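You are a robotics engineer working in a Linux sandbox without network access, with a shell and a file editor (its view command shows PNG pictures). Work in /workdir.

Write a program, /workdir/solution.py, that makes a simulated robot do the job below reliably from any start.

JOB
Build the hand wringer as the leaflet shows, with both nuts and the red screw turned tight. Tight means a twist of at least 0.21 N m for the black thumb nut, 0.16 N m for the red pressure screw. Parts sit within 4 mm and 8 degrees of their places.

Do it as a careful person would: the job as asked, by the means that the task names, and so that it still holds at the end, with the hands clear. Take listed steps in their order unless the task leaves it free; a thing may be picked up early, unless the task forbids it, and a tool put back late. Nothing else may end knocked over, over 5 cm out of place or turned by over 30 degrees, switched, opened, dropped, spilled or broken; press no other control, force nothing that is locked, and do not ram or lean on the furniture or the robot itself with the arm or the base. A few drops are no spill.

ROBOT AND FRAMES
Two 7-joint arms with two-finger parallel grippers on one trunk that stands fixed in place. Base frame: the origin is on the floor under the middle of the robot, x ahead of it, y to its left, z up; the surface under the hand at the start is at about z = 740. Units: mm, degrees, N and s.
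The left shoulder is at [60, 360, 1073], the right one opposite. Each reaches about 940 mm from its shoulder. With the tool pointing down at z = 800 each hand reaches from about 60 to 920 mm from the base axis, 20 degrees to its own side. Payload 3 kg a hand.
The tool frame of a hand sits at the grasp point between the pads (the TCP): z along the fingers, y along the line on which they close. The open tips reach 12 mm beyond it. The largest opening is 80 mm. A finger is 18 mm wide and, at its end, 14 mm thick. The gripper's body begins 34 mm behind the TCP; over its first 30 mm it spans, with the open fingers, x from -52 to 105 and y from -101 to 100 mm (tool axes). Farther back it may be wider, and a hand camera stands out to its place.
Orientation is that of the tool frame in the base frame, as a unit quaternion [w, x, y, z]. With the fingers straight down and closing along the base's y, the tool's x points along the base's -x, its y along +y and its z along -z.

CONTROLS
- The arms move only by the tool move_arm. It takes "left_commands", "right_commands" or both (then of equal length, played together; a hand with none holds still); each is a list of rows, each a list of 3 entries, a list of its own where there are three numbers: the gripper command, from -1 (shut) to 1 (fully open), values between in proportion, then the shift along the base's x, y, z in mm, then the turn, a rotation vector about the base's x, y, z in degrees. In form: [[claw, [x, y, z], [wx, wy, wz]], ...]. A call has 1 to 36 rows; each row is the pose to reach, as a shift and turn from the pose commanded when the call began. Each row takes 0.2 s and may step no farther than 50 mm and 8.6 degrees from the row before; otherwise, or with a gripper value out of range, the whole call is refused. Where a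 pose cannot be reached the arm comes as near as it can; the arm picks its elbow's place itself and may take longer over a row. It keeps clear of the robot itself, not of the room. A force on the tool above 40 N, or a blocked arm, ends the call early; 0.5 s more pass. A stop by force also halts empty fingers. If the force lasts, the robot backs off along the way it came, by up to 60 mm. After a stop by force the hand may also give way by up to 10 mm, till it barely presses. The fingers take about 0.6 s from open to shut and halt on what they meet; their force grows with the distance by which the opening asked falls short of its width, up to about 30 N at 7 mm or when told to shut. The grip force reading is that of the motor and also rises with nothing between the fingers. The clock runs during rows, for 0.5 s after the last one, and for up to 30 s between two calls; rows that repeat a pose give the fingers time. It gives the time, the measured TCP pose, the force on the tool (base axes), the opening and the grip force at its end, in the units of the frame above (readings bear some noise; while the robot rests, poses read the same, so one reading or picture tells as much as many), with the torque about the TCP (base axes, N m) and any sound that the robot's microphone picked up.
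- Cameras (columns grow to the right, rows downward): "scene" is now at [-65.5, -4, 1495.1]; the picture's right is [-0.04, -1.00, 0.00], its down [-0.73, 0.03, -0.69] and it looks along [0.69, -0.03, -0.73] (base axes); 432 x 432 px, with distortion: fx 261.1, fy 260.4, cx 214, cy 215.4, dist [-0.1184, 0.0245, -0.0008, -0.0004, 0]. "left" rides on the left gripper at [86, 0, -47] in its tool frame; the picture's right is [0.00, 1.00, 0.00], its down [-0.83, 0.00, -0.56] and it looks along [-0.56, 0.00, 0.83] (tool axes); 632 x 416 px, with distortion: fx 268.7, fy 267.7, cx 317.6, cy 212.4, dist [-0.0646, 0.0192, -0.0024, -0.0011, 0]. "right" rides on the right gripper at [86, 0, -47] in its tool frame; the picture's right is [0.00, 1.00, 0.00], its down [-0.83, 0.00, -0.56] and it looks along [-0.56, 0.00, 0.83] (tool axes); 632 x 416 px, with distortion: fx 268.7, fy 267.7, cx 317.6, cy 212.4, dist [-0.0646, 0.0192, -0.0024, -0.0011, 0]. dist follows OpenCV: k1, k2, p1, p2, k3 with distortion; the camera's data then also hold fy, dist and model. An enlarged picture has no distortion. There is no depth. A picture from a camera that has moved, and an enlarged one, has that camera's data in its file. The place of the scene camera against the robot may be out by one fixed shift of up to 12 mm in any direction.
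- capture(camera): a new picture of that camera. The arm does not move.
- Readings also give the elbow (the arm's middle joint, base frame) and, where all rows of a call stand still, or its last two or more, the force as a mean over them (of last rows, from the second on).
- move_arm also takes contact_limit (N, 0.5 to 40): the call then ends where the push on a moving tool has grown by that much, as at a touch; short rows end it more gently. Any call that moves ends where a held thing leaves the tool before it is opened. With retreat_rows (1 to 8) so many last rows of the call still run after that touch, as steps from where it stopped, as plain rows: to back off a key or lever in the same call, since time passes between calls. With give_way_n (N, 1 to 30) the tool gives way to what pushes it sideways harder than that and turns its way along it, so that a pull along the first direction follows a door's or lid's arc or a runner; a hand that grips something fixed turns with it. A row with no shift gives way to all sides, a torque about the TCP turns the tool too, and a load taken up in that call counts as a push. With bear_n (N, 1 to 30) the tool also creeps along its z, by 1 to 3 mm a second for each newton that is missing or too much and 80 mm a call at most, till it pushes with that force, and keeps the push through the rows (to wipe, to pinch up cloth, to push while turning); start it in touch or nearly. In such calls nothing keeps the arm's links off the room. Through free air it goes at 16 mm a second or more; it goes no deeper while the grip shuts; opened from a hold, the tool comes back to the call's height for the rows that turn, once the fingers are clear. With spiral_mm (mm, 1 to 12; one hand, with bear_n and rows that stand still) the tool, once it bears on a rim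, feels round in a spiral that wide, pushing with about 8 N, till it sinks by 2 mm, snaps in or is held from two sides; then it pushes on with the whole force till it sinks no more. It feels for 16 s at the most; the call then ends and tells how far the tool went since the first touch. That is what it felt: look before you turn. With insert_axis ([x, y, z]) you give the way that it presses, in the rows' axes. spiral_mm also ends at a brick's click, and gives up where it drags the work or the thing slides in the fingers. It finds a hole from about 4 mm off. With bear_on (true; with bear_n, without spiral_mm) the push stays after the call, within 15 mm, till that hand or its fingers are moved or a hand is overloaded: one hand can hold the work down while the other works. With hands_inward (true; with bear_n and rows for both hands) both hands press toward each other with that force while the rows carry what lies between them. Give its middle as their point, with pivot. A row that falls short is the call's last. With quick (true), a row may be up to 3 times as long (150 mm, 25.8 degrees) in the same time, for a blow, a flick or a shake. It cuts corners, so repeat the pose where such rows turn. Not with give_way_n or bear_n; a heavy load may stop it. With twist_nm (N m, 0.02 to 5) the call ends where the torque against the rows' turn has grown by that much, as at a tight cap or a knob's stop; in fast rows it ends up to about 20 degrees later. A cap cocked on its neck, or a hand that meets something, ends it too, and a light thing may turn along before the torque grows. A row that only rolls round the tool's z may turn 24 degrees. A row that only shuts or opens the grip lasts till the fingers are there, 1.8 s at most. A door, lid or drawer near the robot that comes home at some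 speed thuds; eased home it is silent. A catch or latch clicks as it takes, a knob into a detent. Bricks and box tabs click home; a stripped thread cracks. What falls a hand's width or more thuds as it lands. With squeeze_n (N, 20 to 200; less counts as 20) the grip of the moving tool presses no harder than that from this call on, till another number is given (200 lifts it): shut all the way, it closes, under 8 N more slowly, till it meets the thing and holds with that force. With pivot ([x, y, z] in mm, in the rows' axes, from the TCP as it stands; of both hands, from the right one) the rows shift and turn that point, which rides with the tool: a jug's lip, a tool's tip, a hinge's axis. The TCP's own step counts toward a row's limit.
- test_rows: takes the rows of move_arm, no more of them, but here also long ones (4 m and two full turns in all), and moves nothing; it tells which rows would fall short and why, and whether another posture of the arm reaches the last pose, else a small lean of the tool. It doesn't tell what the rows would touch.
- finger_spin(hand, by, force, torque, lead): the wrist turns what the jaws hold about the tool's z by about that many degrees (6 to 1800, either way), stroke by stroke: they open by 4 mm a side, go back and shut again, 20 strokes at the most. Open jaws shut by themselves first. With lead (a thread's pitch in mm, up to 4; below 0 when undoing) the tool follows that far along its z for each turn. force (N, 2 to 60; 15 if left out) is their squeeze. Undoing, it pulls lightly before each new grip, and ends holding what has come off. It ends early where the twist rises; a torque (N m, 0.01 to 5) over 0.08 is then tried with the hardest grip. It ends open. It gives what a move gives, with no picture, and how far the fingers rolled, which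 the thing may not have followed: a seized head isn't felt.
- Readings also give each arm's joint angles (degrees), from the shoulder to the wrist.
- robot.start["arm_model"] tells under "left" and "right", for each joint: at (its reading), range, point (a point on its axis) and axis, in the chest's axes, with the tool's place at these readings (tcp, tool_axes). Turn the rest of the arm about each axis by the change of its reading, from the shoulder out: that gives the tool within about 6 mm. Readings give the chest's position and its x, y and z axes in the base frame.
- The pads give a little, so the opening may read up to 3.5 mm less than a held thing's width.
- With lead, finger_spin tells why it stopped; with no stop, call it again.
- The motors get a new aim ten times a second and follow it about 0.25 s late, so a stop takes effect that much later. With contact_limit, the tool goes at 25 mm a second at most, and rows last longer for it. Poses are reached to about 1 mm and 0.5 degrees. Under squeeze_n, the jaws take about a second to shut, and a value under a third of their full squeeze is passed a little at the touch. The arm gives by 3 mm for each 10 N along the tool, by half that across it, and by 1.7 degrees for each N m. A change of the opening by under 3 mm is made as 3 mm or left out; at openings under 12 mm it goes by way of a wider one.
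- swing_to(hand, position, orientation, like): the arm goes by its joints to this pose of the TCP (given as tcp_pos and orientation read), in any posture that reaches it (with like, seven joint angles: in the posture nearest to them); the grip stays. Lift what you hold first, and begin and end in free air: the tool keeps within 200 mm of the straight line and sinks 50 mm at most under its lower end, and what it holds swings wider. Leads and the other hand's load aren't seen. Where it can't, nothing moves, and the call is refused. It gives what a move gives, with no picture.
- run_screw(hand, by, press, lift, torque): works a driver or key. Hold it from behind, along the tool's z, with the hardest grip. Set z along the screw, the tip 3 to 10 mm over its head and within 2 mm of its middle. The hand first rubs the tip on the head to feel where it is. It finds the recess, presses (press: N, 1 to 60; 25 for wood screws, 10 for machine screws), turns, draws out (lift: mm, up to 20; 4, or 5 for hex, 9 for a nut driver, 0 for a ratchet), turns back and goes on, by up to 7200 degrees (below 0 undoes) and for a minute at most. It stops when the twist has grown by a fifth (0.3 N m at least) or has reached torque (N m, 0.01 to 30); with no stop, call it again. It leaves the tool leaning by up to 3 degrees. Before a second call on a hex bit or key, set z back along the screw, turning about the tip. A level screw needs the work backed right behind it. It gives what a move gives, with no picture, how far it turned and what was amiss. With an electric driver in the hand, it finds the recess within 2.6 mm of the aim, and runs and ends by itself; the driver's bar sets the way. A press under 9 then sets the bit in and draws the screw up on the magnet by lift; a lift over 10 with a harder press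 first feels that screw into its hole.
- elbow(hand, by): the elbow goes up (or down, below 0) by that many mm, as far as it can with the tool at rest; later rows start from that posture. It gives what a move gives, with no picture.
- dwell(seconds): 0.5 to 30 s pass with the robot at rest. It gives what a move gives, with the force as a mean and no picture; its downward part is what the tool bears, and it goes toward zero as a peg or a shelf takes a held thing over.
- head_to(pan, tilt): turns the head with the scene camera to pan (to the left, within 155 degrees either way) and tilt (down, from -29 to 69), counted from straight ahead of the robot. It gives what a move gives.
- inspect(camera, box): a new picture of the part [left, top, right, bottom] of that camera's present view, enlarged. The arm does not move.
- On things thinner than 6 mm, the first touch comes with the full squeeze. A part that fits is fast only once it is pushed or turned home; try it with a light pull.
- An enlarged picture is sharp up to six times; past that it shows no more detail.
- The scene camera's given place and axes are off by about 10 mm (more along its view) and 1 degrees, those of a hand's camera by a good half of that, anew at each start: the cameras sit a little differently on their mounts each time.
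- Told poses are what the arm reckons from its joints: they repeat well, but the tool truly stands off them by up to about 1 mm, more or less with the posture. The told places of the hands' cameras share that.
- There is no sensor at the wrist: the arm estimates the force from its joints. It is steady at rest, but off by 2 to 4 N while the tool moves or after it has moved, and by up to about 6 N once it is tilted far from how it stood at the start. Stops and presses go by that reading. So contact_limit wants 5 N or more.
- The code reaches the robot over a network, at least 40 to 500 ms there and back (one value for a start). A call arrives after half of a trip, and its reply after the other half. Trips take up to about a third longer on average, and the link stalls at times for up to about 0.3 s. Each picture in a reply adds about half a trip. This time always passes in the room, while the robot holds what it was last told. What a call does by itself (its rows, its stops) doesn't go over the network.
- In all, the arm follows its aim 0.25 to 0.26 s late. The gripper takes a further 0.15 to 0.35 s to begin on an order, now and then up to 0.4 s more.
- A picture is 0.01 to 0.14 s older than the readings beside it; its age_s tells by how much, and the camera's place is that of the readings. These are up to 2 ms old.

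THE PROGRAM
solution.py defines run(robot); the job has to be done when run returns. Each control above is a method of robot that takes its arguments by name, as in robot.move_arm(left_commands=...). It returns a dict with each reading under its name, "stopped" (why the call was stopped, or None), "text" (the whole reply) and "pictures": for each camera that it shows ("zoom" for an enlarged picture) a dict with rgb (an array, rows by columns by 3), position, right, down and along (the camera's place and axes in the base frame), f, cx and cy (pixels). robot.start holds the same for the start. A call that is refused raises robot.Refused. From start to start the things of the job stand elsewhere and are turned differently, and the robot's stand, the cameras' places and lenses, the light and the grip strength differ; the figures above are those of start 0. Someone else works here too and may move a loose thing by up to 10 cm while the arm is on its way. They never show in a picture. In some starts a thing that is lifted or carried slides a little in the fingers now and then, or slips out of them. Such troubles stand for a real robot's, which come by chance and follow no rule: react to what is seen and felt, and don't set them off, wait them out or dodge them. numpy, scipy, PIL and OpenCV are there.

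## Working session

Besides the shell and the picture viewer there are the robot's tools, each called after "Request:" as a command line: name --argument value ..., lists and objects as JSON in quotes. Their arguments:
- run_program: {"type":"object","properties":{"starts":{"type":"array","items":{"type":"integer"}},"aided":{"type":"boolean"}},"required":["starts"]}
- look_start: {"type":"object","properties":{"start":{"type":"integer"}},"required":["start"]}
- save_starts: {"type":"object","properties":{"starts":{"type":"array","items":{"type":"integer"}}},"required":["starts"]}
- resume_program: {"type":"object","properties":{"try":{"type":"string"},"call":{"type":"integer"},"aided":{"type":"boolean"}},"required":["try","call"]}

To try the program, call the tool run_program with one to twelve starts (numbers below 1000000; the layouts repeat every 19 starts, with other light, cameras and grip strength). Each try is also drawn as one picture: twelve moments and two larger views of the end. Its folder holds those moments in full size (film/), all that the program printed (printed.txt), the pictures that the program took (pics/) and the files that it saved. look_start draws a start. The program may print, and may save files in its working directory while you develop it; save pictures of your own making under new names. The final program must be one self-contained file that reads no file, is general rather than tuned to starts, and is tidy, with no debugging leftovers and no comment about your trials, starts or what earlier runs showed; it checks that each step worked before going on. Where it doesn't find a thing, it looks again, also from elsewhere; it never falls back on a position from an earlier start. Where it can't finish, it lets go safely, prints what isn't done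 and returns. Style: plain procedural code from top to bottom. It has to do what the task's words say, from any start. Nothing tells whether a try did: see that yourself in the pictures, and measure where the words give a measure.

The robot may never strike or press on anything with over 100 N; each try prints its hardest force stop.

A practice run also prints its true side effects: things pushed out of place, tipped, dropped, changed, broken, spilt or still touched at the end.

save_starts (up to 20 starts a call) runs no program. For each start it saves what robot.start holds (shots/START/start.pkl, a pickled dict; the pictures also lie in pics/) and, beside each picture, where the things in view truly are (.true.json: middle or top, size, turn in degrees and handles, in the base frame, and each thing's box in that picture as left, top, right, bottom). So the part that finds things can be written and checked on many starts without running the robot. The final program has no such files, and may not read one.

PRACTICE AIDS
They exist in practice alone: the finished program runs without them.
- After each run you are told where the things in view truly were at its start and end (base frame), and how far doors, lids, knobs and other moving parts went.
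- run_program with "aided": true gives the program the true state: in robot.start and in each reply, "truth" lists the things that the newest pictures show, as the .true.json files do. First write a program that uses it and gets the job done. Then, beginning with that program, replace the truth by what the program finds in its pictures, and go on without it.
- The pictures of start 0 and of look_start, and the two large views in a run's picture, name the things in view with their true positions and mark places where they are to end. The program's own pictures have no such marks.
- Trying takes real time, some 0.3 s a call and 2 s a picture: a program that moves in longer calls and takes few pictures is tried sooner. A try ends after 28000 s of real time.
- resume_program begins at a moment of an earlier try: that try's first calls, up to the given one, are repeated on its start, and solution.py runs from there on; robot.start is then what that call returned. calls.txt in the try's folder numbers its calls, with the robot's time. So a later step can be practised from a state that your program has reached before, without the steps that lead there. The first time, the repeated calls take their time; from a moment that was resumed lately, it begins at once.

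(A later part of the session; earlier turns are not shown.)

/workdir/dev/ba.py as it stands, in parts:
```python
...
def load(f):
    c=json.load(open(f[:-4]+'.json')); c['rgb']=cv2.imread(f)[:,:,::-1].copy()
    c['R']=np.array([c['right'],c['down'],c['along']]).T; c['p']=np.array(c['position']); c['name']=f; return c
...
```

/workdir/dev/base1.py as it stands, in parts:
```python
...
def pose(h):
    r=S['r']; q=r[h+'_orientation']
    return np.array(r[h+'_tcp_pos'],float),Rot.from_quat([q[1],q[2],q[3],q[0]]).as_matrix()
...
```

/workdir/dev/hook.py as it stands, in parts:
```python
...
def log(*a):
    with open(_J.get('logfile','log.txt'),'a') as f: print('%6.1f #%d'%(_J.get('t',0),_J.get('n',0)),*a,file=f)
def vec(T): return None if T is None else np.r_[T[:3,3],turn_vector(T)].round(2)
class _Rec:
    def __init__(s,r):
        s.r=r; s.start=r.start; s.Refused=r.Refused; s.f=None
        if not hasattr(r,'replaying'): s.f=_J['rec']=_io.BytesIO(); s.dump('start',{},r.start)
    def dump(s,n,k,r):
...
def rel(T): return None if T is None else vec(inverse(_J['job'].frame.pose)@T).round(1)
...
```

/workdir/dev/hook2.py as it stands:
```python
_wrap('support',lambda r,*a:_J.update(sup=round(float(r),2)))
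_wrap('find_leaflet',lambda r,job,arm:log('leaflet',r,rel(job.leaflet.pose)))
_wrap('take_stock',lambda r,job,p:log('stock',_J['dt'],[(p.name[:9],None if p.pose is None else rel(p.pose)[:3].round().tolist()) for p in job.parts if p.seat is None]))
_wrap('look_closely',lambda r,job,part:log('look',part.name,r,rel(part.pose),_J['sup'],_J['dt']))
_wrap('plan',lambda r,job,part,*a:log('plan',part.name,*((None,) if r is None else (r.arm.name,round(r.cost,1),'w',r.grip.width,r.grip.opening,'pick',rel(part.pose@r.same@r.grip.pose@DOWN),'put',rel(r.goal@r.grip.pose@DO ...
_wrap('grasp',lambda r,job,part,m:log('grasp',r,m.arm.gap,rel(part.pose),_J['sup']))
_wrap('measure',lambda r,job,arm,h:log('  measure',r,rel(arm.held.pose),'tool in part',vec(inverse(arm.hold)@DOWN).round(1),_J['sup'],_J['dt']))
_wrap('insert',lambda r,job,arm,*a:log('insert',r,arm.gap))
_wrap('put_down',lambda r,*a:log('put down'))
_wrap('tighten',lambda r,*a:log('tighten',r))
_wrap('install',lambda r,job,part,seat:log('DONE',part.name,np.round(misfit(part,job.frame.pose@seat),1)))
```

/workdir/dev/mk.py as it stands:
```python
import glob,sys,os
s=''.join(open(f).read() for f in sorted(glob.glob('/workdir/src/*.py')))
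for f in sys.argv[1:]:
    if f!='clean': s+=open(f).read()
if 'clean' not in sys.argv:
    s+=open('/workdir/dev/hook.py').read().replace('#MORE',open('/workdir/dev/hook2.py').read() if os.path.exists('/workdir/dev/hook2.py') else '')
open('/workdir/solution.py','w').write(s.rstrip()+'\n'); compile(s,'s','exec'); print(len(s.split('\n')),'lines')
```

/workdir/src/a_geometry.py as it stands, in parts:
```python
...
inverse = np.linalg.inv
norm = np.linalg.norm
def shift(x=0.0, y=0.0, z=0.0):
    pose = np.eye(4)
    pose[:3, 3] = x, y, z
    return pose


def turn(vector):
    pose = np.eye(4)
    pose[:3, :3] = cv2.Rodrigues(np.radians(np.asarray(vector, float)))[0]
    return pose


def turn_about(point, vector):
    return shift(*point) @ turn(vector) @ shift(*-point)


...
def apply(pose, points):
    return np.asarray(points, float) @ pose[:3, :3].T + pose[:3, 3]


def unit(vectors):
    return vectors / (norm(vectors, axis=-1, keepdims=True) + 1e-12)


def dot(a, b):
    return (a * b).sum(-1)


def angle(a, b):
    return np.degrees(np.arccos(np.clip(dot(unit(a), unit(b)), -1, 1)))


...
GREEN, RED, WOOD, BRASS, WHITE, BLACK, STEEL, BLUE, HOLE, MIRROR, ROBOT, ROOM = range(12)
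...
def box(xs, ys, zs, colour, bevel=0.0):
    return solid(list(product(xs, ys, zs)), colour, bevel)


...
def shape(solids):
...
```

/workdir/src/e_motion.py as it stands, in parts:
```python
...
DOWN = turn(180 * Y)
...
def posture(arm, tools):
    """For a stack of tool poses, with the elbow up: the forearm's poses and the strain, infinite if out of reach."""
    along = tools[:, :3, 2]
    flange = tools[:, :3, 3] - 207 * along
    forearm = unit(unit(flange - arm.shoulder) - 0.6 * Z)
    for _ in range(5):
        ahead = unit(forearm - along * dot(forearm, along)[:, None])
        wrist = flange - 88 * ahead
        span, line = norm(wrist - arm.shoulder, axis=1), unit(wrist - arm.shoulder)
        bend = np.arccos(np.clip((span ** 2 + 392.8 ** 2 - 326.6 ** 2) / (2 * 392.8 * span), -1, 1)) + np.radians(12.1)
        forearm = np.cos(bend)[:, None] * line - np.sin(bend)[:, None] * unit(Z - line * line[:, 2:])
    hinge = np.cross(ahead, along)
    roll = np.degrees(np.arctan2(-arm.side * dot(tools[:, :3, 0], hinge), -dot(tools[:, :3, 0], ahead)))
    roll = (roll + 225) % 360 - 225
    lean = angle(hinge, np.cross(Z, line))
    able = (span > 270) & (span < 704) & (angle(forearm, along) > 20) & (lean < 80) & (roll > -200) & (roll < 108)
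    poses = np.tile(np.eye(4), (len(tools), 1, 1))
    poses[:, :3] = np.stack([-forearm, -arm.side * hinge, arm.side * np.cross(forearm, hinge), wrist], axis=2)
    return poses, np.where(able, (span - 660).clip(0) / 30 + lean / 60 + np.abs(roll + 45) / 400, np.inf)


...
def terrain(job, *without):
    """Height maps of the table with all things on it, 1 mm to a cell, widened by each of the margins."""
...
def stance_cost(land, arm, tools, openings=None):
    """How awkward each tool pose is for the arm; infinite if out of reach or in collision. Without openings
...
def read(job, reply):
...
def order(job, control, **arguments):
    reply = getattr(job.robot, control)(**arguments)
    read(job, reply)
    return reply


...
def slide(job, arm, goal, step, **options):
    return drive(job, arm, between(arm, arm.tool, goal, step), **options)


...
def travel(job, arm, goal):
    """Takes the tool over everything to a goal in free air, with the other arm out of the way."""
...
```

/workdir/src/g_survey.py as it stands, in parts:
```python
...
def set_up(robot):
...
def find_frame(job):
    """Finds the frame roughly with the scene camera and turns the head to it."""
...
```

View /tmp/a.png

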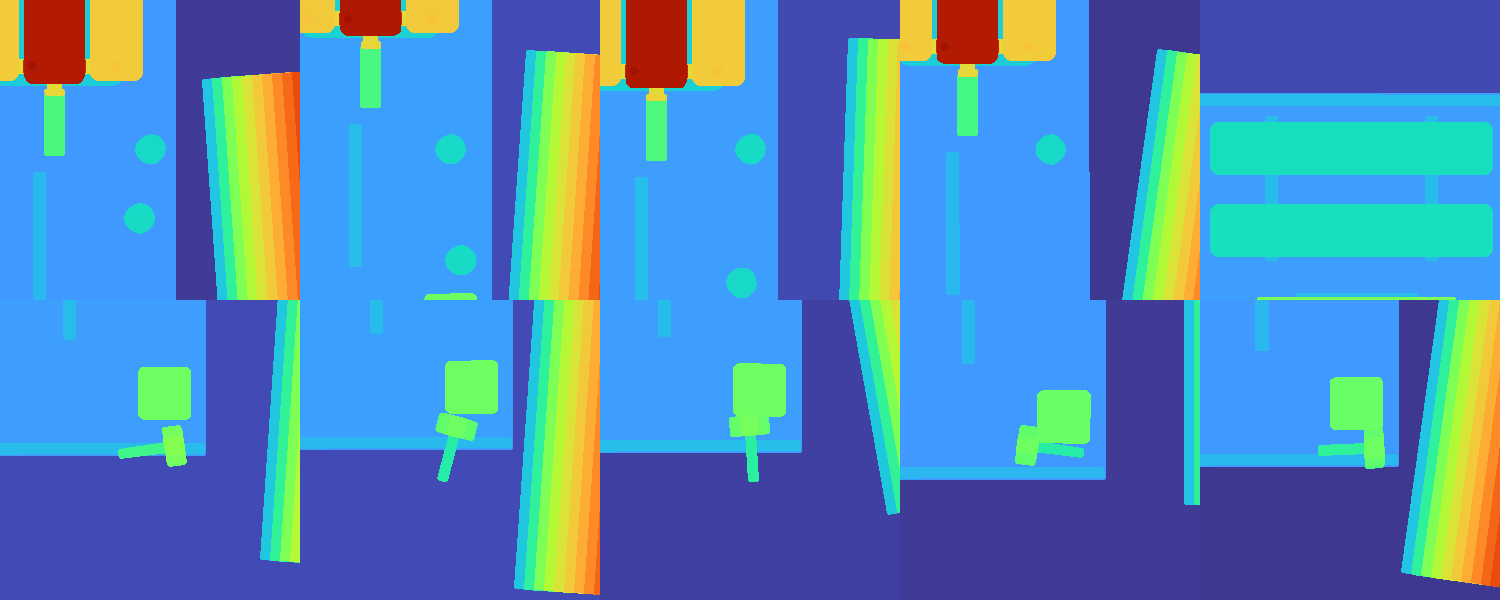

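```bash
cd /workdir; python3 - <<'EOF'
def sub(f,a,b):
    s=open(f).read(); assert a in s,(f,a); open(f,'w').write(s.replace(a,b,1))
sub('src/e_motion.py',"""        ahead = unit(forearm - along * dot(forearm, along)[:, None])
""","""        ahead = forearm + 0.4 * unit(flange - arm.shoulder)
        ahead = unit(ahead - along * dot(ahead, along)[:, None])
""")
sub('src/e_motion.py'," & (angle(forearm, along) > 20)"," & (dot(forearm, ahead) > -0.2)")
EOF
cat > dev/e8.py <<'EOF'


def run(robot):
    job=set_up(robot)
    for arm in job.arms: slide(job,arm,arm.park,45)
    find_frame(job)
    job.bodies.append(Record(shape=shape([box((-260,130),(-520,480),(0,45),ROOM)]),pose=job.frame.pose))
    job.leaflet.pose=job.leaflet.pose@shift(15,-800,0)
    rng=np.random.default_rng(int(job.frame.pose[0,3]*10)); land=terrain(job)
    for arm in job.arms:
        n=0
        while n<22:
            a=rng.uniform(0,6.283); t=rng.choice([0,15,30,45,58])
            T=job.frame.pose@shift(rng.uniform(-210,130),arm.side*rng.uniform(-100,520),85)@turn(t*np.array([np.cos(a),np.sin(a),0]))@turn(rng.uniform(-180,180)*Z)@DOWN
            if stance_cost(land,arm,T[None],np.array([80]))[0]-t/25<2:
                n+=1; log('POSE',arm.name,rel(T@DOWN),travel(job,arm,T),vec(inverse(T)@arm.tool).round(1))
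                if n<4:
                    a=arm.tool; order(job,'dwell',seconds=1); log('settle',vec(inverse(a)@arm.tool))
EOF
python3 dev/mk.py dev/e8.py
```

```text
1402 lines
```

Request:
run_program --starts '[0,3,8,10]'

```text
start 0: the program ran to its end; ended at 66 s after 24 calls; force stops 0; side effects: none; picture: runs/016_start0/film.png
truly, at the start (base frame, mm): drip gutter middle [425.0, -435.0, 761.0], turned 0.0 degrees; crank roller middle [344.0, -22.0, 765.0], turned -90.0 degrees; plain roller middle [425.0, 226.0, 770.0], turned 0.0 degrees; bearing block middle [602.0, 416.0, 764.0], turned 47.0 degrees; red spring middle [600.0, 280.0, 761.0], turned -90.0 degrees; apron board middle [420.0, 315.0, 759.0], turned 0.0 degrees; bearing block middle [600.0, 340.0, 764.0], turned -90.0 degrees; red spring middle [600.0, 225.0, 761.0], turned -90.0 degrees; apron board middle [420.0, 397.0, 759.0], turned 0.0 degrees; black pressure beam middle [425.0, -260.0, 761.0], turned 0.0 degrees; green top bar middle [425.0, -342.0, 766.0], turned 0.0 degrees; black thumb nut middle [602.0, -244.0, 756.0], turned 22.0 degrees; black thumb nut middle [600.0, -340.0, 756.0], turned -90.0 degrees; red pressure screw middle [595.0, -430.0, 784.0], turned -90.0 degrees; screw holder middle [595.0, -430.0, 769.0], turned -90.0 degrees; wringer leaflet middle [812.0, -352.0, 873.0], turned -90.0 degrees
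truly, at the end (base frame, mm): drip gutter middle [425.0, -435.0, 761.0], turned 0.0 degrees; crank roller middle [344.0, -22.0, 765.0], turned -90.0 degrees; plain roller middle [425.0, 226.0, 770.0], turned 0.0 degrees; bearing block middle [602.0, 416.0, 764.0], turned 47.0 degrees; red spring middle [600.0, 280.0, 761.0], turned -90.0 degrees; apron board middle [420.0, 315.0, 759.0], turned 0.0 degrees; bearing block middle [600.0, 340.0, 764.0], turned -90.0 degrees; red spring middle [600.0, 225.0, 761.0], turned -90.0 degrees; apron board middle [420.0, 397.0, 759.0], turned 0.0 degrees; black pressure beam middle [425.0, -260.0, 761.0], turned 0.0 degrees; green top bar middle [425.0, -342.0, 766.0], turned 0.0 degrees; black thumb nut middle [602.0, -244.0, 756.0], turned 22.0 degrees; black thumb nut middle [600.0, -340.0, 756.0], turned -90.0 degrees; red pressure screw middle [595.0, -430.0, 784.0], turned -90.0 degrees; wringer frame middle [515.0, 0.0, 860.0], turned -90.0 degrees; blue work board middle [450.0, -20.0, 747.0], turned -90.0 degrees
          ~~~~~~^^^^^^^^^^^
  File "solution.py", line 1374, in f
    t=_time.process_time(); r=g(*a,**k); _J['dt']=round(_time.process_time()-t,1); after(r,*a,**k); return r
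                                                                                   ~~~~~^^^^^^^^^^
  File "solution.py", line 1381, in <lambda>
    _wrap('travel',lambda r,job,arm,goal,*a,**k:r or log('TRAVEL FAILED',arm.name,vec(goal),vec(arm.aim)))
                                                                                                ^^^^^^^
AttributeError: 'types.SimpleNamespace' object has no attribute 'aim'

start 3: the program ran to its end; ended at 289 s after 86 calls; force stops 0; side effects: none; picture: runs/016_start3/film.png
truly, at the start (base frame, mm): drip gutter middle [525.0, -435.0, 761.0], turned 0.0 degrees; crank roller middle [444.0, -22.0, 765.0], turned -90.0 degrees; plain roller middle [525.0, 226.0, 770.0], turned 0.0 degrees; bearing block middle [700.0, 400.0, 764.0], turned -90.0 degrees; red spring middle [700.0, 280.0, 761.0], turned -90.0 degrees; apron board middle [520.0, 315.0, 759.0], turned 0.0 degrees; bearing block middle [700.0, 340.0, 764.0], turned -90.0 degrees; red spring middle [700.0, 225.0, 761.0], turned -90.0 degrees; apron board middle [520.0, 397.0, 759.0], turned 0.0 degrees; black pressure beam middle [525.0, -260.0, 761.0], turned 0.0 degrees; green top bar middle [525.0, -342.0, 766.0], turned 0.0 degrees; black thumb nut middle [702.0, -206.0, 756.0], turned -15.0 degrees; black thumb nut middle [700.0, -340.0, 756.0], turned -90.0 degrees; red pressure screw middle [695.0, -430.0, 784.0], turned -90.0 degrees; screw holder middle [695.0, -430.0, 769.0], turned -90.0 degrees; wringer frame middle [615.0, 0.0, 860.0], turned -90.0 degrees
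truly, at the end (base frame, mm): drip gutter middle [525.0, -435.0, 761.0], turned 0.0 degrees; crank roller middle [444.0, -22.0, 765.0], turned -90.0 degrees; plain roller middle [525.0, 226.0, 770.0], turned 0.0 degrees; bearing block middle [700.0, 400.0, 764.0], turned -90.0 degrees; red spring middle [700.0, 280.0, 761.0], turned -90.0 degrees; apron board middle [520.0, 315.0, 759.0], turned 0.0 degrees; bearing block middle [700.0, 340.0, 764.0], turned -90.0 degrees; red spring middle [700.0, 225.0, 761.0], turned -90.0 degrees; apron board middle [520.0, 397.0, 759.0], turned 0.0 degrees; black pressure beam middle [525.0, -260.0, 761.0], turned 0.0 degrees; green top bar middle [525.0, -342.0, 766.0], turned 0.0 degrees; black thumb nut middle [702.0, -206.0, 756.0], turned -15.0 degrees; black thumb nut middle [700.0, -340.0, 756.0], turned -90.0 degrees; red pressure screw middle [695.0, -430.0, 784.0], turned -90.0 degrees; screw holder middle [695.0, -430.0, 769.0], turned -90.0 degrees; blue work board middle [550.0, -20.0, 747.0], turned -90.0 degrees

start 8: the program ran to its end; ended at 16 s after 7 calls; force stops 0; side effects: none; picture: runs/016_start8/film.png
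truly, at the start (base frame, mm): drip gutter middle [425.0, -335.0, 761.0], turned 0.0 degrees; crank roller middle [344.0, 78.0, 765.0], turned -90.0 degrees; plain roller middle [425.0, 326.0, 770.0], turned 0.0 degrees; bearing block middle [614.0, 530.0, 764.0], turned 88.0 degrees; red spring middle [600.0, 380.0, 761.0], turned -90.0 degrees; apron board middle [420.0, 415.0, 759.0], turned 0.0 degrees; bearing block middle [600.0, 440.0, 764.0], turned -90.0 degrees; red spring middle [600.0, 325.0, 761.0], turned -90.0 degrees; apron board middle [420.0, 497.0, 759.0], turned 0.0 degrees; black pressure beam middle [425.0, -160.0, 761.0], turned 0.0 degrees; green top bar middle [425.0, -242.0, 766.0], turned 0.0 degrees; black thumb nut middle [600.0, -180.0, 756.0], turned -90.0 degrees; black thumb nut middle [600.0, -240.0, 756.0], turned -90.0 degrees; red pressure screw middle [587.0, -388.0, 769.0], turned -65.0 degrees; wringer leaflet middle [783.0, -207.0, 873.0], turned -80.0 degrees; screw holder middle [595.0, -330.0, 769.0], turned -90.0 degrees
truly, at the end (base frame, mm): drip gutter middle [425.0, -335.0, 761.0], turned 0.0 degrees; crank roller middle [344.0, 78.0, 765.0], turned -90.0 degrees; plain roller middle [425.0, 326.0, 770.0], turned 0.0 degrees; bearing block middle [614.0, 530.0, 764.0], turned 88.0 degrees; red spring middle [600.0, 380.0, 761.0], turned -90.0 degrees; apron board middle [420.0, 415.0, 759.0], turned 0.0 degrees; bearing block middle [600.0, 440.0, 764.0], turned -90.0 degrees; red spring middle [600.0, 325.0, 761.0], turned -90.0 degrees; apron board middle [420.0, 497.0, 759.0], turned 0.0 degrees; black pressure beam middle [425.0, -160.0, 761.0], turned 0.0 degrees; green top bar middle [425.0, -242.0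, 766.0], turned 0.0 degrees; black thumb nut middle [600.0, -180.0, 756.0], turned -90.0 degrees; black thumb nut middle [600.0, -240.0, 756.0], turned -90.0 degrees; red pressure screw middle [587.0, -388.0, 769.0], turned -65.0 degrees; screw holder middle [595.0, -330.0, 769.0], turned -90.0 degrees
          ~~~~~~^^^^^^^^^^^
  File "solution.py", line 1374, in f
    t=_time.process_time(); r=g(*a,**k); _J['dt']=round(_time.process_time()-t,1); after(r,*a,**k); return r
                                                                                   ~~~~~^^^^^^^^^^
  File "solution.py", line 1381, in <lambda>
    _wrap('travel',lambda r,job,arm,goal,*a,**k:r or log('TRAVEL FAILED',arm.name,vec(goal),vec(arm.aim)))
                                                                                                ^^^^^^^
AttributeError: 'types.SimpleNamespace' object has no attribute 'aim'

start 10: the program ran to its end; ended at 314 s after 86 calls; force stops 0; side effects: none; picture: runs/016_start10/film.png
truly, at the start (base frame, mm): drip gutter middle [475.0, -485.0, 761.0], turned 0.0 degrees; crank roller middle [394.0, -72.0, 765.0], turned -90.0 degrees; plain roller middle [475.0, 176.0, 770.0], turned 0.0 degrees; bearing block middle [653.0, 375.0, 764.0], turned -77.0 degrees; red spring middle [650.0, 230.0, 761.0], turned -90.0 degrees; apron board middle [470.0, 265.0, 759.0], turned 0.0 degrees; bearing block middle [650.0, 290.0, 764.0], turned -90.0 degrees; red spring middle [650.0, 175.0, 761.0], turned -90.0 degrees; apron board middle [470.0, 347.0, 759.0], turned 0.0 degrees; black pressure beam middle [422.0, -307.0, 761.0], turned 174.0 degrees; green top bar middle [475.0, -392.0, 766.0], turned 0.0 degrees; black thumb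 nut middle [657.0, -392.0, 756.0], turned -34.0 degrees; black thumb nut middle [655.0, -283.0, 756.0], turned 93.0 degrees; red pressure screw middle [645.0, -480.0, 784.0], turned -90.0 degrees; screw holder middle [645.0, -480.0, 769.0], turned -90.0 degrees; wringer frame middle [565.0, -50.0, 860.0], turned -90.0 degrees
truly, at the end (base frame, mm): drip gutter middle [475.0, -485.0, 761.0], turned 0.0 degrees; crank roller middle [394.0, -72.0, 765.0], turned -90.0 degrees; plain roller middle [475.0, 176.0, 770.0], turned 0.0 degrees; bearing block middle [653.0, 375.0, 764.0], turned -77.0 degrees; red spring middle [650.0, 230.0, 761.0], turned -90.0 degrees; apron board middle [470.0, 265.0, 759.0], turned 0.0 degrees; bearing block middle [650.0, 290.0, 764.0], turned -90.0 degrees; red spring middle [650.0, 175.0, 761.0], turned -90.0 degrees; apron board middle [470.0, 347.0, 759.0], turned 0.0 degrees; black pressure beam middle [422.0, -307.0, 761.0], turned 174.0 degrees; green top bar middle [475.0, -392.0, 766.0], turned 0.0 degrees; black thumb nut middle [657.0, -392.0, 756.0], turned -34.0 degrees; black thumb nut middle [655.0, -283.0, 756.0], turned 93.0 degrees; red pressure screw middle [645.0, -480.0, 784.0], turned -90.0 degrees; wringer leaflet middle [843.0, -355.0, 873.0], turned -94.0 degrees; screw holder middle [645.0, -480.0, 769.0], turned -90.0 degrees
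```

```bash
cd /workdir; sed -i 's/vec(arm.aim)/vec(arm.tool)/' dev/hook.py; ls runs/016_start0; grep -h "settle" runs/016_start*/log.txt | head -8; grep -h "move_arm" runs/016_start*/log.txt | cut -c1-250| head
cat > dev/k1.py <<'EOF'
exec(open('/workdir/dev/lib.py').read())
def records(d):
    out=[]; f=open(d+'/rec.pkl','rb')
    try:
        while True: out.append(pickle.load(f))
    except EOFError: return out
def fk(model,q,chest):
    T=shift(*chest); pts=[]; axs=[]
    J=model['joints'] if isinstance(model,dict) and 'joints' in model else model
    for j,a in zip(J,q):
        pts.append(apply(T,j['point'])); axs.append(T[:3,:3]@j['axis']); T=T@turn_about(np.array(j['point'],float),np.array(j['axis'])*(a-j['at']))
    return np.array(pts),np.array(axs)
def samples(pat):
  D=[]
  for d in sorted(glob.glob(pat)):
    R=records(d); job=Record(arms=[Record(name=n,side=s,shoulder=np.array([60,360*s,1073]),held=None) for n,s in (('left',1),('right',-1))])
    for n,k,r in R:
        if n=='move_arm':
            read(job,r); arm=job.arms['right_commands' in k]; q=r[arm.name+'_joint angles']
            D.append((d[-2:],arm,arm.tool,np.array(q),*fk(R[0][2]['arm_model'][arm.name],q,(0,0,1073))))
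  return D
if sys.argv[0].endswith('k1.py'):
  R=records('runs/016_start8'); print([j['range'] for j in R[0][2]['arm_model']['left']['joints']])
  for d,arm,T,q,P,A in samples('runs/016*'):
    if T[2,3]>900: continue
    fa,c=posture(arm,T[None]); fa=fa[0]; e=norm(fa[:3,3]-P[5])
    if e>35 or d in('t0','t8'): print(d,arm.name[0],T[:3,3].round(),T[:3,2].round(2),q.round(),'wrist err',round(e),'fore',round(angle(fa[:3,0],P[3]-P[5])),'c',c.round(1))
    else: print(round(e),end=' ')
EOF
python3 dev/k1.py
```

```text
calls.txt
film
film.png
log.txt
pics
printed.txt
solution.py
  17.4 #8 settle [ 0.01  0.12 -0.07  0.    0.    0.  ]
  29.4 #12 settle [-0.1   0.09 -0.04 -0.    0.   -0.  ]
  37.0 #15 settle [ 0.08  0.06 -0.02  0.    0.    0.  ]
  18.8 #8 settle [ 0.08  0.11 -0.04 -0.06 -0.15 -0.05]
  33.5 #12 settle [-0.05 -0.09  0.02  0.02 -0.02 -0.11]
  44.6 #15 settle [ 0.1   0.03 -0.1   0.01 -0.11 -0.  ]
 164.7 #47 settle [ 0.11 -0.06 -0.12 -0.   -0.    0.  ]
 172.7 #50 settle [ 0.08  0.05 -0.02  0.   -0.    0.  ]Traceback (most recent call last):
  File "/workdir/dev/k1.py", line 23, in <module>
    R=records('runs/016_start8'); print([j['range'] for j in R[0][2]['arm_model']['left']['joints']])
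  File "/workdir/dev/k1.py", line 3, in records
    out=[]; f=open(d+'/rec.pkl','rb')
              ~~~~^^^^^^^^^^^^^^^^^^^
FileNotFoundError: [Errno 2] No such file or directory: 'runs/016_start8/rec.pkl'
```

```bash
cd /workdir; tail -5 solution.py; cat runs/016_start3/printed.txt; grep -h POSE runs/016_start{0,8}/log.txt | cut -c1-200; grep -h POSE runs/016_start{3,10}/log.txt | grep -c True; tail -3 runs/016_start8/calls.txt runs/016_start0/calls.txt 2>/dev/null || (tail -n3 runs/016_start8/calls.txt; tail -n3 runs/016_start0/calls.txt); python3 -c "
import pickle; s=pickle.load(open('shots/0/start.pkl','rb')); print(s['arm_model']['left'])"
```

```text
    except EOFError: raise
    except Exception: log(_tb.format_exc()); print(_tb.format_exc()[-600:])
    log('end cpu',_time.process_time())
    if 'rec' in _J:
        with open('rec.pkl','wb') as f: f.write(_J['rec'].getvalue())
  15.8 #7 POSE left [-169.1  440.9   85.   -13.7   31.9  104.2] True [-0.5  1.2  0.2 -0.1 -0.2 -0.1]
  27.9 #11 POSE left [  11.3  174.    85.    -6.   -36.9 -126.2] True [0.2 0.  0.3 0.1 0.  0.2]
  35.4 #14 POSE left [-18.5 216.9  85.  -14.7   5.2 -53.6] True [ 0.  -0.2  0.4 -0.2  0.3 -0.1]
  44.0 #17 POSE left [103.7 207.9  85.  -42.2  21.1  58.9] True [ 0.7 -0.1 -0.1 -0.1 -0.   0.2]
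  50.5 #19 POSE left [ 24.4 354.9  85.   17.8  41.8 -25.4] True [-0.3 -0.4  0.  -0.  -0.   0.2]
  56.6 #21 POSE left [ -34.7  224.    85.    -0.    -0.  -123.8] True [-0.3 -0.7  0.6  0.  -0.1 -0.4]
  62.1 #23 POSE left [-38.3 265.5  85.   -6.9 -29.8 -36.6] True [ 0.3 -0.1 -1.2 -0.  -0.1 -0.4]
  65.7 #24 POSE left [-20.2 196.2  85.   -0.   -0.  -66.8] True [-0.2  0.4  0.8  0.1  0.1  0.2]
    n+=1; log('POSE',arm.name,rel(T@DOWN),travel(job,arm,T),vec(inverse(T)@arm.tool).round(1))
  14.1 #6 POSE left [-182.2  449.    85.   -20.2   -2.7 -149.5] True [ 0.1  0.3  0.1 -0.1  0.1  0.2]
    n+=1; log('POSE',arm.name,rel(T@DOWN),travel(job,arm,T),vec(inverse(T)@arm.tool).round(1))
88
5 7.0 s inspect
6 14.1 s move_arm
7 15.8 s dwell
22 61.3 s move_arm
23 62.1 s move_arm
24 65.7 s move_arm
{'at': [8.07, 4.76, 4.14, 106.84, -0.37, 68.42, 12.44], 'range': [[-164.0, 164.0], [-99.0, 99.0], [-164.0, 164.0], [6.0, 174.0], [-164.0, 164.0], [-33.0, 179.0], [-209.0, 119.0]], 'point': [[60.0, 360.0, 0.0], [60.0, 360.0, 0.0], [86.0, 356.3, 314.9], [166.3, 338.9, 308.1], [544.9, 256.7, 243.5], [544.9, 256.7, 243.5], [630.9, 237.9, 136.5]], 'axis': [[0.0, 0.0, -1.0], [0.1404, 0.9901, 0.0], [-0.0821, 0.0116, -0.9966], [0.2113, 0.9774, -0.006], [-0.9084, 0.1986, 0.3679], [0.2136, 0.9769, 0.0], [0.0001, 0.0, 1.0]], 'slides': [False, False, False, False, False, False, False], 'tcp': [630.8, 237.9, 36.5], 'tool_axes': [[-1.0, -0.0018, 0.0001], [-0.0018, 1.0, 0.0], [-0.0001, 0.0, -1.0]]}
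```

```bash
cd /workdir; sed -i "s/if not hasattr(r,'replaying'):/if not _J.get('replay'):/" dev/hook.py; python3 dev/mk.py dev/e8.py; python3 - <<'EOF'
s=open('dev/k1.py').read()
s=s.replace("""    J=model['joints'] if isinstance(model,dict) and 'joints' in model else model
""","""    J=[dict(point=p,axis=a,at=t) for p,a,t in zip(model['point'],model['axis'],model['at'])]
""").replace("""  R=records('runs/016_start8'); print([j['range'] for j in R[0][2]['arm_model']['left']['joints']])
""","").replace("runs/016*","runs/017*").replace(" or d in('t0','t8')","")
open('dev/k1.py','w').write(s)
EOF
```

```text
1402 lines
```

Request:
run_program --starts '[0,3,8]'

```text
start 0: the program ran to its end; ended at 235 s after 70 calls; force stops 3, the hardest at 201 N; side effects: none; picture: runs/017_start0/film.png
truly, at the start (base frame, mm): drip gutter middle [425.0, -435.0, 761.0], turned 0.0 degrees; crank roller middle [344.0, -22.0, 765.0], turned -90.0 degrees; plain roller middle [425.0, 226.0, 770.0], turned 0.0 degrees; bearing block middle [602.0, 416.0, 764.0], turned 47.0 degrees; red spring middle [600.0, 280.0, 761.0], turned -90.0 degrees; apron board middle [420.0, 315.0, 759.0], turned 0.0 degrees; bearing block middle [600.0, 340.0, 764.0], turned -90.0 degrees; red spring middle [600.0, 225.0, 761.0], turned -90.0 degrees; apron board middle [420.0, 397.0, 759.0], turned 0.0 degrees; black pressure beam middle [425.0, -260.0, 761.0], turned 0.0 degrees; green top bar middle [425.0, -342.0, 766.0], turned 0.0 degrees; black thumb nut middle [602.0, -244.0, 756.0], turned 22.0 degrees; black thumb nut middle [600.0, -340.0, 756.0], turned -90.0 degrees; red pressure screw middle [595.0, -430.0, 784.0], turned -90.0 degrees; screw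 holder middle [595.0, -430.0, 769.0], turned -90.0 degrees; wringer leaflet middle [812.0, -352.0, 873.0], turned -90.0 degrees
truly, at the end (base frame, mm): drip gutter middle [425.0, -435.0, 761.0], turned 0.0 degrees; crank roller middle [344.0, -22.0, 766.0], turned -90.0 degrees; plain roller middle [425.0, 226.0, 770.0], turned 0.0 degrees; bearing block middle [602.0, 416.0, 764.0], turned 47.0 degrees; red spring middle [600.0, 280.0, 761.0], turned -90.0 degrees; apron board middle [420.0, 315.0, 759.0], turned 0.0 degrees; bearing block middle [600.0, 340.0, 764.0], turned -90.0 degrees; red spring middle [600.0, 225.0, 761.0], turned -90.0 degrees; apron board middle [420.0, 397.0, 759.0], turned 0.0 degrees; black pressure beam middle [425.0, -260.0, 761.0], turned 0.0 degrees; green top bar middle [425.0, -342.0, 766.0], turned 0.0 degrees; black thumb nut middle [602.0, -244.0, 756.0], turned 22.0 degrees; black thumb nut middle [600.0, -340.0, 756.0], turned -90.0 degrees; red pressure screw middle [595.0, -430.0, 784.0], turned -90.0 degrees; screw holder middle [595.0, -430.0, 769.0], turned -90.0 degrees; wringer leaflet middle [812.0, -352.0, 873.0], turned -90.0 degrees

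start 3: the program ran to its end; ended at 287 s after 86 calls; force stops 0; side effects: none; picture: runs/017_start3/film.png
truly, at the start (base frame, mm): drip gutter middle [525.0, -435.0, 761.0], turned 0.0 degrees; crank roller middle [444.0, -22.0, 765.0], turned -90.0 degrees; plain roller middle [525.0, 226.0, 770.0], turned 0.0 degrees; bearing block middle [700.0, 400.0, 764.0], turned -90.0 degrees; red spring middle [700.0, 280.0, 761.0], turned -90.0 degrees; apron board middle [520.0, 315.0, 759.0], turned 0.0 degrees; bearing block middle [700.0, 340.0, 764.0], turned -90.0 degrees; red spring middle [700.0, 225.0, 761.0], turned -90.0 degrees; apron board middle [520.0, 397.0, 759.0], turned 0.0 degrees; black pressure beam middle [525.0, -260.0, 761.0], turned 0.0 degrees; green top bar middle [525.0, -342.0, 766.0], turned 0.0 degrees; black thumb nut middle [702.0, -206.0, 756.0], turned -15.0 degrees; black thumb nut middle [700.0, -340.0, 756.0], turned -90.0 degrees; red pressure screw middle [695.0, -430.0, 784.0], turned -90.0 degrees; screw holder middle [695.0, -430.0, 769.0], turned -90.0 degrees; wringer frame middle [615.0, 0.0, 860.0], turned -90.0 degrees
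truly, at the end (base frame, mm): drip gutter middle [525.0, -435.0, 761.0], turned 0.0 degrees; crank roller middle [444.0, -22.0, 765.0], turned -90.0 degrees; plain roller middle [525.0, 226.0, 770.0], turned 0.0 degrees; bearing block middle [700.0, 400.0, 764.0], turned -90.0 degrees; red spring middle [700.0, 280.0, 761.0], turned -90.0 degrees; apron board middle [520.0, 315.0, 759.0], turned 0.0 degrees; bearing block middle [700.0, 340.0, 764.0], turned -90.0 degrees; red spring middle [700.0, 225.0, 761.0], turned -90.0 degrees; apron board middle [520.0, 397.0, 759.0], turned 0.0 degrees; black pressure beam middle [525.0, -260.0, 761.0], turned 0.0 degrees; green top bar middle [525.0, -342.0, 766.0], turned 0.0 degrees; black thumb nut middle [702.0, -206.0, 756.0], turned -15.0 degrees; black thumb nut middle [700.0, -340.0, 756.0], turned -90.0 degrees; red pressure screw middle [695.0, -430.0, 784.0], turned -90.0 degrees; screw holder middle [695.0, -430.0, 769.0], turned -90.0 degrees; blue work board middle [550.0, -20.0, 747.0], turned -90.0 degrees

start 8: the program ran to its end; ended at 268 s after 76 calls; force stops 0; side effects: none; picture: runs/017_start8/film.png
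truly, at the start (base frame, mm): drip gutter middle [425.0, -335.0, 761.0], turned 0.0 degrees; crank roller middle [344.0, 78.0, 765.0], turned -90.0 degrees; plain roller middle [425.0, 326.0, 770.0], turned 0.0 degrees; bearing block middle [614.0, 530.0, 764.0], turned 88.0 degrees; red spring middle [600.0, 380.0, 761.0], turned -90.0 degrees; apron board middle [420.0, 415.0, 759.0], turned 0.0 degrees; bearing block middle [600.0, 440.0, 764.0], turned -90.0 degrees; red spring middle [600.0, 325.0, 761.0], turned -90.0 degrees; apron board middle [420.0, 497.0, 759.0], turned 0.0 degrees; black pressure beam middle [425.0, -160.0, 761.0], turned 0.0 degrees; green top bar middle [425.0, -242.0, 766.0], turned 0.0 degrees; black thumb nut middle [600.0, -180.0, 756.0], turned -90.0 degrees; black thumb nut middle [600.0, -240.0, 756.0], turned -90.0 degrees; red pressure screw middle [587.0, -388.0, 769.0], turned -65.0 degrees; wringer leaflet middle [783.0, -207.0, 873.0], turned -80.0 degrees; screw holder middle [595.0, -330.0, 769.0], turned -90.0 degrees
truly, at the end (base frame, mm): drip gutter middle [425.0, -335.0, 761.0], turned 0.0 degrees; crank roller middle [344.0, 78.0, 765.0], turned -90.0 degrees; plain roller middle [425.0, 326.0, 770.0], turned 0.0 degrees; bearing block middle [614.0, 530.0, 764.0], turned 88.0 degrees; red spring middle [600.0, 380.0, 761.0], turned -90.0 degrees; apron board middle [420.0, 415.0, 759.0], turned 0.0 degrees; bearing block middle [600.0, 440.0, 764.0], turned -90.0 degrees; red spring middle [600.0, 325.0, 761.0], turned -90.0 degrees; apron board middle [420.0, 497.0, 759.0], turned 0.0 degrees; black pressure beam middle [425.0, -160.0, 761.0], turned 0.0 degrees; green top bar middle [425.0, -242.0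, 766.0], turned 0.0 degrees; black thumb nut middle [600.0, -180.0, 756.0], turned -90.0 degrees; black thumb nut middle [600.0, -240.0, 756.0], turned -90.0 degrees; red pressure screw middle [587.0, -388.0, 769.0], turned -65.0 degrees; blue work board middle [450.0, 80.0, 747.0], turned -90.0 degrees; wringer frame middle [515.0, 100.0, 860.0], turned -90.0 degrees
```

```bash
cd /workdir; grep -h "FAILED\|move_arm" runs/017*/log.txt | cut -c1-220; python3 dev/k1.py
```

```text
  32.9 #14 TRAVEL FAILED left [465.57 513.17 834.   153.47 -64.31  10.13] [613.1  490.3  833.7   26.34 168.62 -45.25]
  39.4 #16 TRAVEL FAILED left [ 598.23  377.45  834.   -126.32   82.78  -12.79] [ 338.3   223.6   834.1  -135.55  -65.82    8.27]
  74.2 #26 TRAVEL FAILED left [650.73 492.26 834.   145.2    4.26  47.5 ] [ 647.    357.5   832.9    -8.54 -149.86   -1.55]
 101.3 #32 TRAVEL FAILED left [652.42 334.26 834.   114.61 -71.36   1.56] [406.3  358.4  834.1   18.44 176.53 -22.92]
 138.7 #43     move_arm right [399.8, -169.5, 908.8] F [-1.5, -1.0, 2.2] o 80.0  stopped in row 12 (right hand): the force on the tool passed its limit at 178 N (the readings are from after the stop); the commanded pose 
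 138.7 #43 TRAVEL FAILED right [ 398.88 -170.82  834.   -153.64   93.78    0.  ] [ 399.8  -169.5   908.8  -152.12   93.84   -1.43]
 157.5 #49     move_arm right [454.6, -148.3, 885.0] F [0.6, 1.0, 0.0] o 80.0  stopped in row 14 (right hand): the force on the tool passed its limit at 201 N (the readings are from after the stop); the commanded pose is
 157.5 #49 TRAVEL FAILED right [ 451.33 -149.94  834.   -114.64  138.77    0.  ] [ 454.6  -148.3   885.   -114.82  138.18    0.36]
 161.2 #50     move_arm right [399.0, -197.9, 874.9] F [2.0, 1.1, -1.1] o 80.0  stopped in row 15 (right hand): the force on the tool passed its limit at 129 N (the readings are from after the stop); the commanded pose i
 161.2 #50 TRAVEL FAILED right [ 399.16 -197.1   834.     54.21 -135.57   48.91] [ 399.   -197.9   874.9    52.72 -135.74   49.4 ]
 212.0 #64 TRAVEL FAILED right [395.67  70.38 834.   146.77 104.21  -0.  ] [ 370.9  -139.7   833.9    -0.18  173.13  -46.24]
  14.6 #7 TRAVEL FAILED left [429.35 526.95 834.   149.91 -28.56  20.01] [ 391.2   599.6   834.    -97.32 -151.29    0.36]
  67.7 #22 TRAVEL FAILED left [469.91 554.69 834.   155.92 -81.49  22.81] [567.6  349.1  834.    99.29 142.8  -21.93]
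 109.6 #34 TRAVEL FAILED left [595.13 618.4  834.   148.96 -71.14   2.39] [ 414.3   484.3   834.3  -179.73   -3.77   -0.  ]
 268.1 #76 TRAVEL FAILED right [422.33  48.47 834.   110.03 115.73  35.75] [ 317.7   184.7   833.6  -178.83  -17.25    0.18]
33 t0 l [440. 367. 846.] [-0.13 -0.21 -0.97] [ 84.  36. -82. 149.  63.  57. -32.] wrist err 51 fore 32 c [0.4]
t0 l [434. 342. 834.] [-0.23 -0.11 -0.97] [ 87.  47. -80. 146.  64.  65.  12.] wrist err 59 fore 39 c [0.4]
t0 l [571. 325. 834.] [-0.67 -0.23 -0.71] [ 42.  56. -54.  95.  45. 102.  -9.] wrist err 37 fore 27 c [0.4]
t0 l [474. 509. 834.] [ 0.07 -0.25 -0.97] [ 44.  26. -63. 142.  61.  45. -99.] wrist err 43 fore 23 c [0.4]
33 24 25 t0 l [636. 424. 834.] [ 0.  0. -1.] [ 44.  41. -51. 118.  47.  44. -64.] wrist err 47 fore 24 c [0.]
t0 l [353. -57. 870.] [-0. -0. -1.] [132.  56. -78. 130.  68.  61.  56.] wrist err 65 fore 41 c [0.4]
t0 l [355. -56. 834.] [ 0.01  0.01 -1.  ] [129.  57. -73. 129.  71.  58.  54.] wrist err 67 fore 41 c [0.4]
t0 l [620. 285. 834.] [-0.2  -0.46 -0.86] [ 50.  49. -57. 110.  69.  79.  23.] wrist err 35 fore 30 c [0.7]
t0 l [452. 396. 834.] [ 0. -0. -1.] [ 86.  48. -79. 150.  74.  50.  51.] wrist err 73 fore 40 c [0.4]
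t0 l [575. 277. 834.] [-0.  0. -1.] [ 70.  38. -58. 129.  52.  42. -76.] wrist err 53 fore 26 c [0.]
35 t0 l [648. 343. 834.] [-0.46  0.04 -0.89] [ 46.  61. -58.  90.  42.  87. -42.] wrist err 39 fore 27 c [0.1]
t0 l [647. 358. 833.] [-0.5   0.05 -0.87] [ 44.  63. -59.  87.  42.  90. -31.] wrist err 40 fore 28 c [0.1]
t0 l [436. 274. 835.] [ 0.   -0.26 -0.97] [100.  48. -83. 152.  85.  61.  38.] wrist err 54 fore 42 c [0.8]
t0 l [418.  22. 834.] [ 0. -0. -1.] [ 162.  -32. -123.  136.  -48.   36. -166.] wrist err 51 fore 23 c [0.4]
7 t0 l [410. -29. 834.] [ 0.49 -0.1  -0.87] [ 60.  20. -15. 135. -87.  12.   2.] wrist err 43 fore 19 c [1.1]
11 17 13 9 5 17 21 20 3 4 10 18 10 17 16 8 14 5 22 t0 r [349.  34. 834.] [-0.02  0.49 -0.87] [ 64.  16.  -7. 140.  94.  18. -28.] wrist err 45 fore 18 c [1.2]
3 26 10 t0 r [ 418. -426.  834.] [ 0. -0. -1.] [  69.  -77.  -96.  155.  -90.   76. -143.] wrist err 79 fore 64 c [0.4]
8 16 14 16 21 t3 l [693. 516. 834.] [-0.09  0.25 -0.96] [ 31.  51. -48. 100.  28.  48. -30.] wrist err 39 fore 23 c [0.4]
13 5 10 12 19 8 8 17 29 15 28 t3 l [666. 406. 834.] [-0.  0. -1.] [  41.   43.  -48.  112.   44.   46. -103.] wrist err 43 fore 23 c [0.1]
t3 l [491. 426. 846.] [-0.52 -0.48 -0.71] [ 38.  46. -59. 116.  47.  95. -17.] wrist err 39 fore 29 c [0.4]
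t3 l [490. 427. 834.] [-0.52 -0.48 -0.71] [ 37.  48. -58. 116.  48.  94. -18.] wrist err 39 fore 29 c [0.4]
t3 l [644. 202. 834.] [ 0.  0. -1.] [  56.   40.  -42.  113.   39.   43. -106.] wrist err 38 fore 20 c [0.1]
9 28 30 27 28 t3 l [509.   0. 833.] [-0.01 -0.   -1.  ] [ 159.  -51. -118.  117.  -60.   53.  -93.] wrist err 56 fore 32 c [0.2]
t3 l [510.   0. 835.] [ 0. -0. -1.] [ 159.  -51. -118.  117.  -60.   52.  -93.] wrist err 56 fore 32 c [0.2]
t3 l [482. 517. 834.] [-0.2   0.16 -0.97] [ 102.  -28. -121.  137.  -51.   49.   -9.] wrist err 39 fore 22 c [0.3]
21 17 34 t3 r [ 607. -288.  834.] [ 0.  0. -1.] [ -40.   34.   46.  124.  -40.   38. -148.] wrist err 41 fore 21 c [0.3]
33 13 9 20 31 33 24 t3 r [ 624. -355.  834.] [ 0. -0. -1.] [-122.  -44.  122.  120.   54.   47.  -14.] wrist err 53 fore 28 c [0.2]
t3 r [ 487. -481.  835.] [ 0.18 -0.18 -0.97] [-134.  -20.  132.  152.   48.    6. -106.] wrist err 76 fore 16 c [0.4]
t3 r [ 416. -114.  834.] [-0.  0. -1.] [-81. -20. 122. 148.  40.  27. -70.] wrist err 43 fore 18 c [0.]
t3 r [ 496. -275.  834.] [ 0.26  0.01 -0.97] [-129.  -15.  152.  152.   52.    2. -151.] wrist err 70 fore 15 c [0.3]
t3 r [ 630. -281.  834.] [ 0.07 -0.01 -1.  ] [-112.  -48.  120.  120.   61.   46.   -8.] wrist err 59 fore 31 c [0.2]
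t3 r [ 675. -284.  834.] [ 0. -0. -1.] [-117.  -59.  116.  107.   63.   59.   43.] wrist err 55 fore 34 c [0.3]
t3 r [ 600. -345.  846.] [ 0.23 -0.15 -0.96] [-117.  -35.  126.  134.   51.   19.  -91.] wrist err 74 fore 22 c [0.4]
t3 r [ 536. -396.  834.] [ 0.42 -0.26 -0.87] [-131.  -26.  135.  154.    6.  -16. -168.] wrist err 74 fore 14 c [1.3]
t3 r [ 560. -360.  846.] [ 0.46 -0.19 -0.87] [-138.  -22.  147.  151.   21.  -15.  -33.] wrist err 83 fore 9 c [1.1]
t3 r [ 571. -344.  834.] [ 0.48 -0.15 -0.86] [-140.  -25.  148.  149.    6.  -18.   41.] wrist err 62 fore 12 c [1.2]
14 28 27 25 26 t3 r [ 721. -481.  834.] [ 0.26  0.01 -0.97] [ -56.   51.   48.  106.  -58.   34. -107.] wrist err 60 fore 25 c [0.4]
t3 r [ 721. -482.  834.] [ 0.26  0.01 -0.97] [ -56.   50.   48.  106.  -58.   34. -107.] wrist err 59 fore 25 c [0.4]
t3 r [ 497. -411.  834.] [-0.15 -0.22 -0.96] [-62.  23.  56. 140. -48.  46. -86.] wrist err 35 fore 20 c [0.4]
24 11 9 12 12 17 10 17 8 14 31 2 10 21 22 5 2 4 13 5 7 21 2 2 19 13 12 12 21 30 t8 l [452. 507. 834.] [-0. -0. -1.] [ 54.  24. -66. 149.  48.  30. -96.] wrist err 52 fore 21 c [0.]
24 t8 r [364. -66. 834.] [ 0.13  0.48 -0.87] [  55.    9.   -7.  149.  113.   15. -110.] wrist err 62 fore 21 c [1.3]
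t8 r [ 477. -310.  834.] [ 0.26  0.02 -0.97] [  31.   10.  -13.  156.   51.   -2. -194.] wrist err 63 fore 15 c [0.3]
t8 r [ 477. -310.  834.] [ 0.26  0.02 -0.97] [  31.   10.  -13.  156.   51.   -2. -194.] wrist err 63 fore 15 c [0.3]
15 7 4 14 18 30 16 15 18 t8 r [ 492. -272.  845.] [ 0.08  0.11 -0.99] [  64.   13.  -48.  150.   43.   21. -134.] wrist err 37 fore 15 c [0.3]
t8 r [ 557. -205.  834.] [ 0.24 -0.09 -0.97] [  62.   24.  -38.  140.   22.   11. -168.] wrist err 45 fore 15 c [0.6]
28 t8 r [395. -28. 834.] [ 0.  0. -1.] [100.  23. -50. 141.  38.  29.  43.] wrist err 40 fore 18 c [0.3]
t8 r [ 374. -268.  834.] [-0.12 -0.23 -0.97] [106. -19. -93. 159. -48.  42.   1.] wrist err 38 fore 20 c [0.3]
17 18 4 17 1 32 32 23 11 18 17 21 
```

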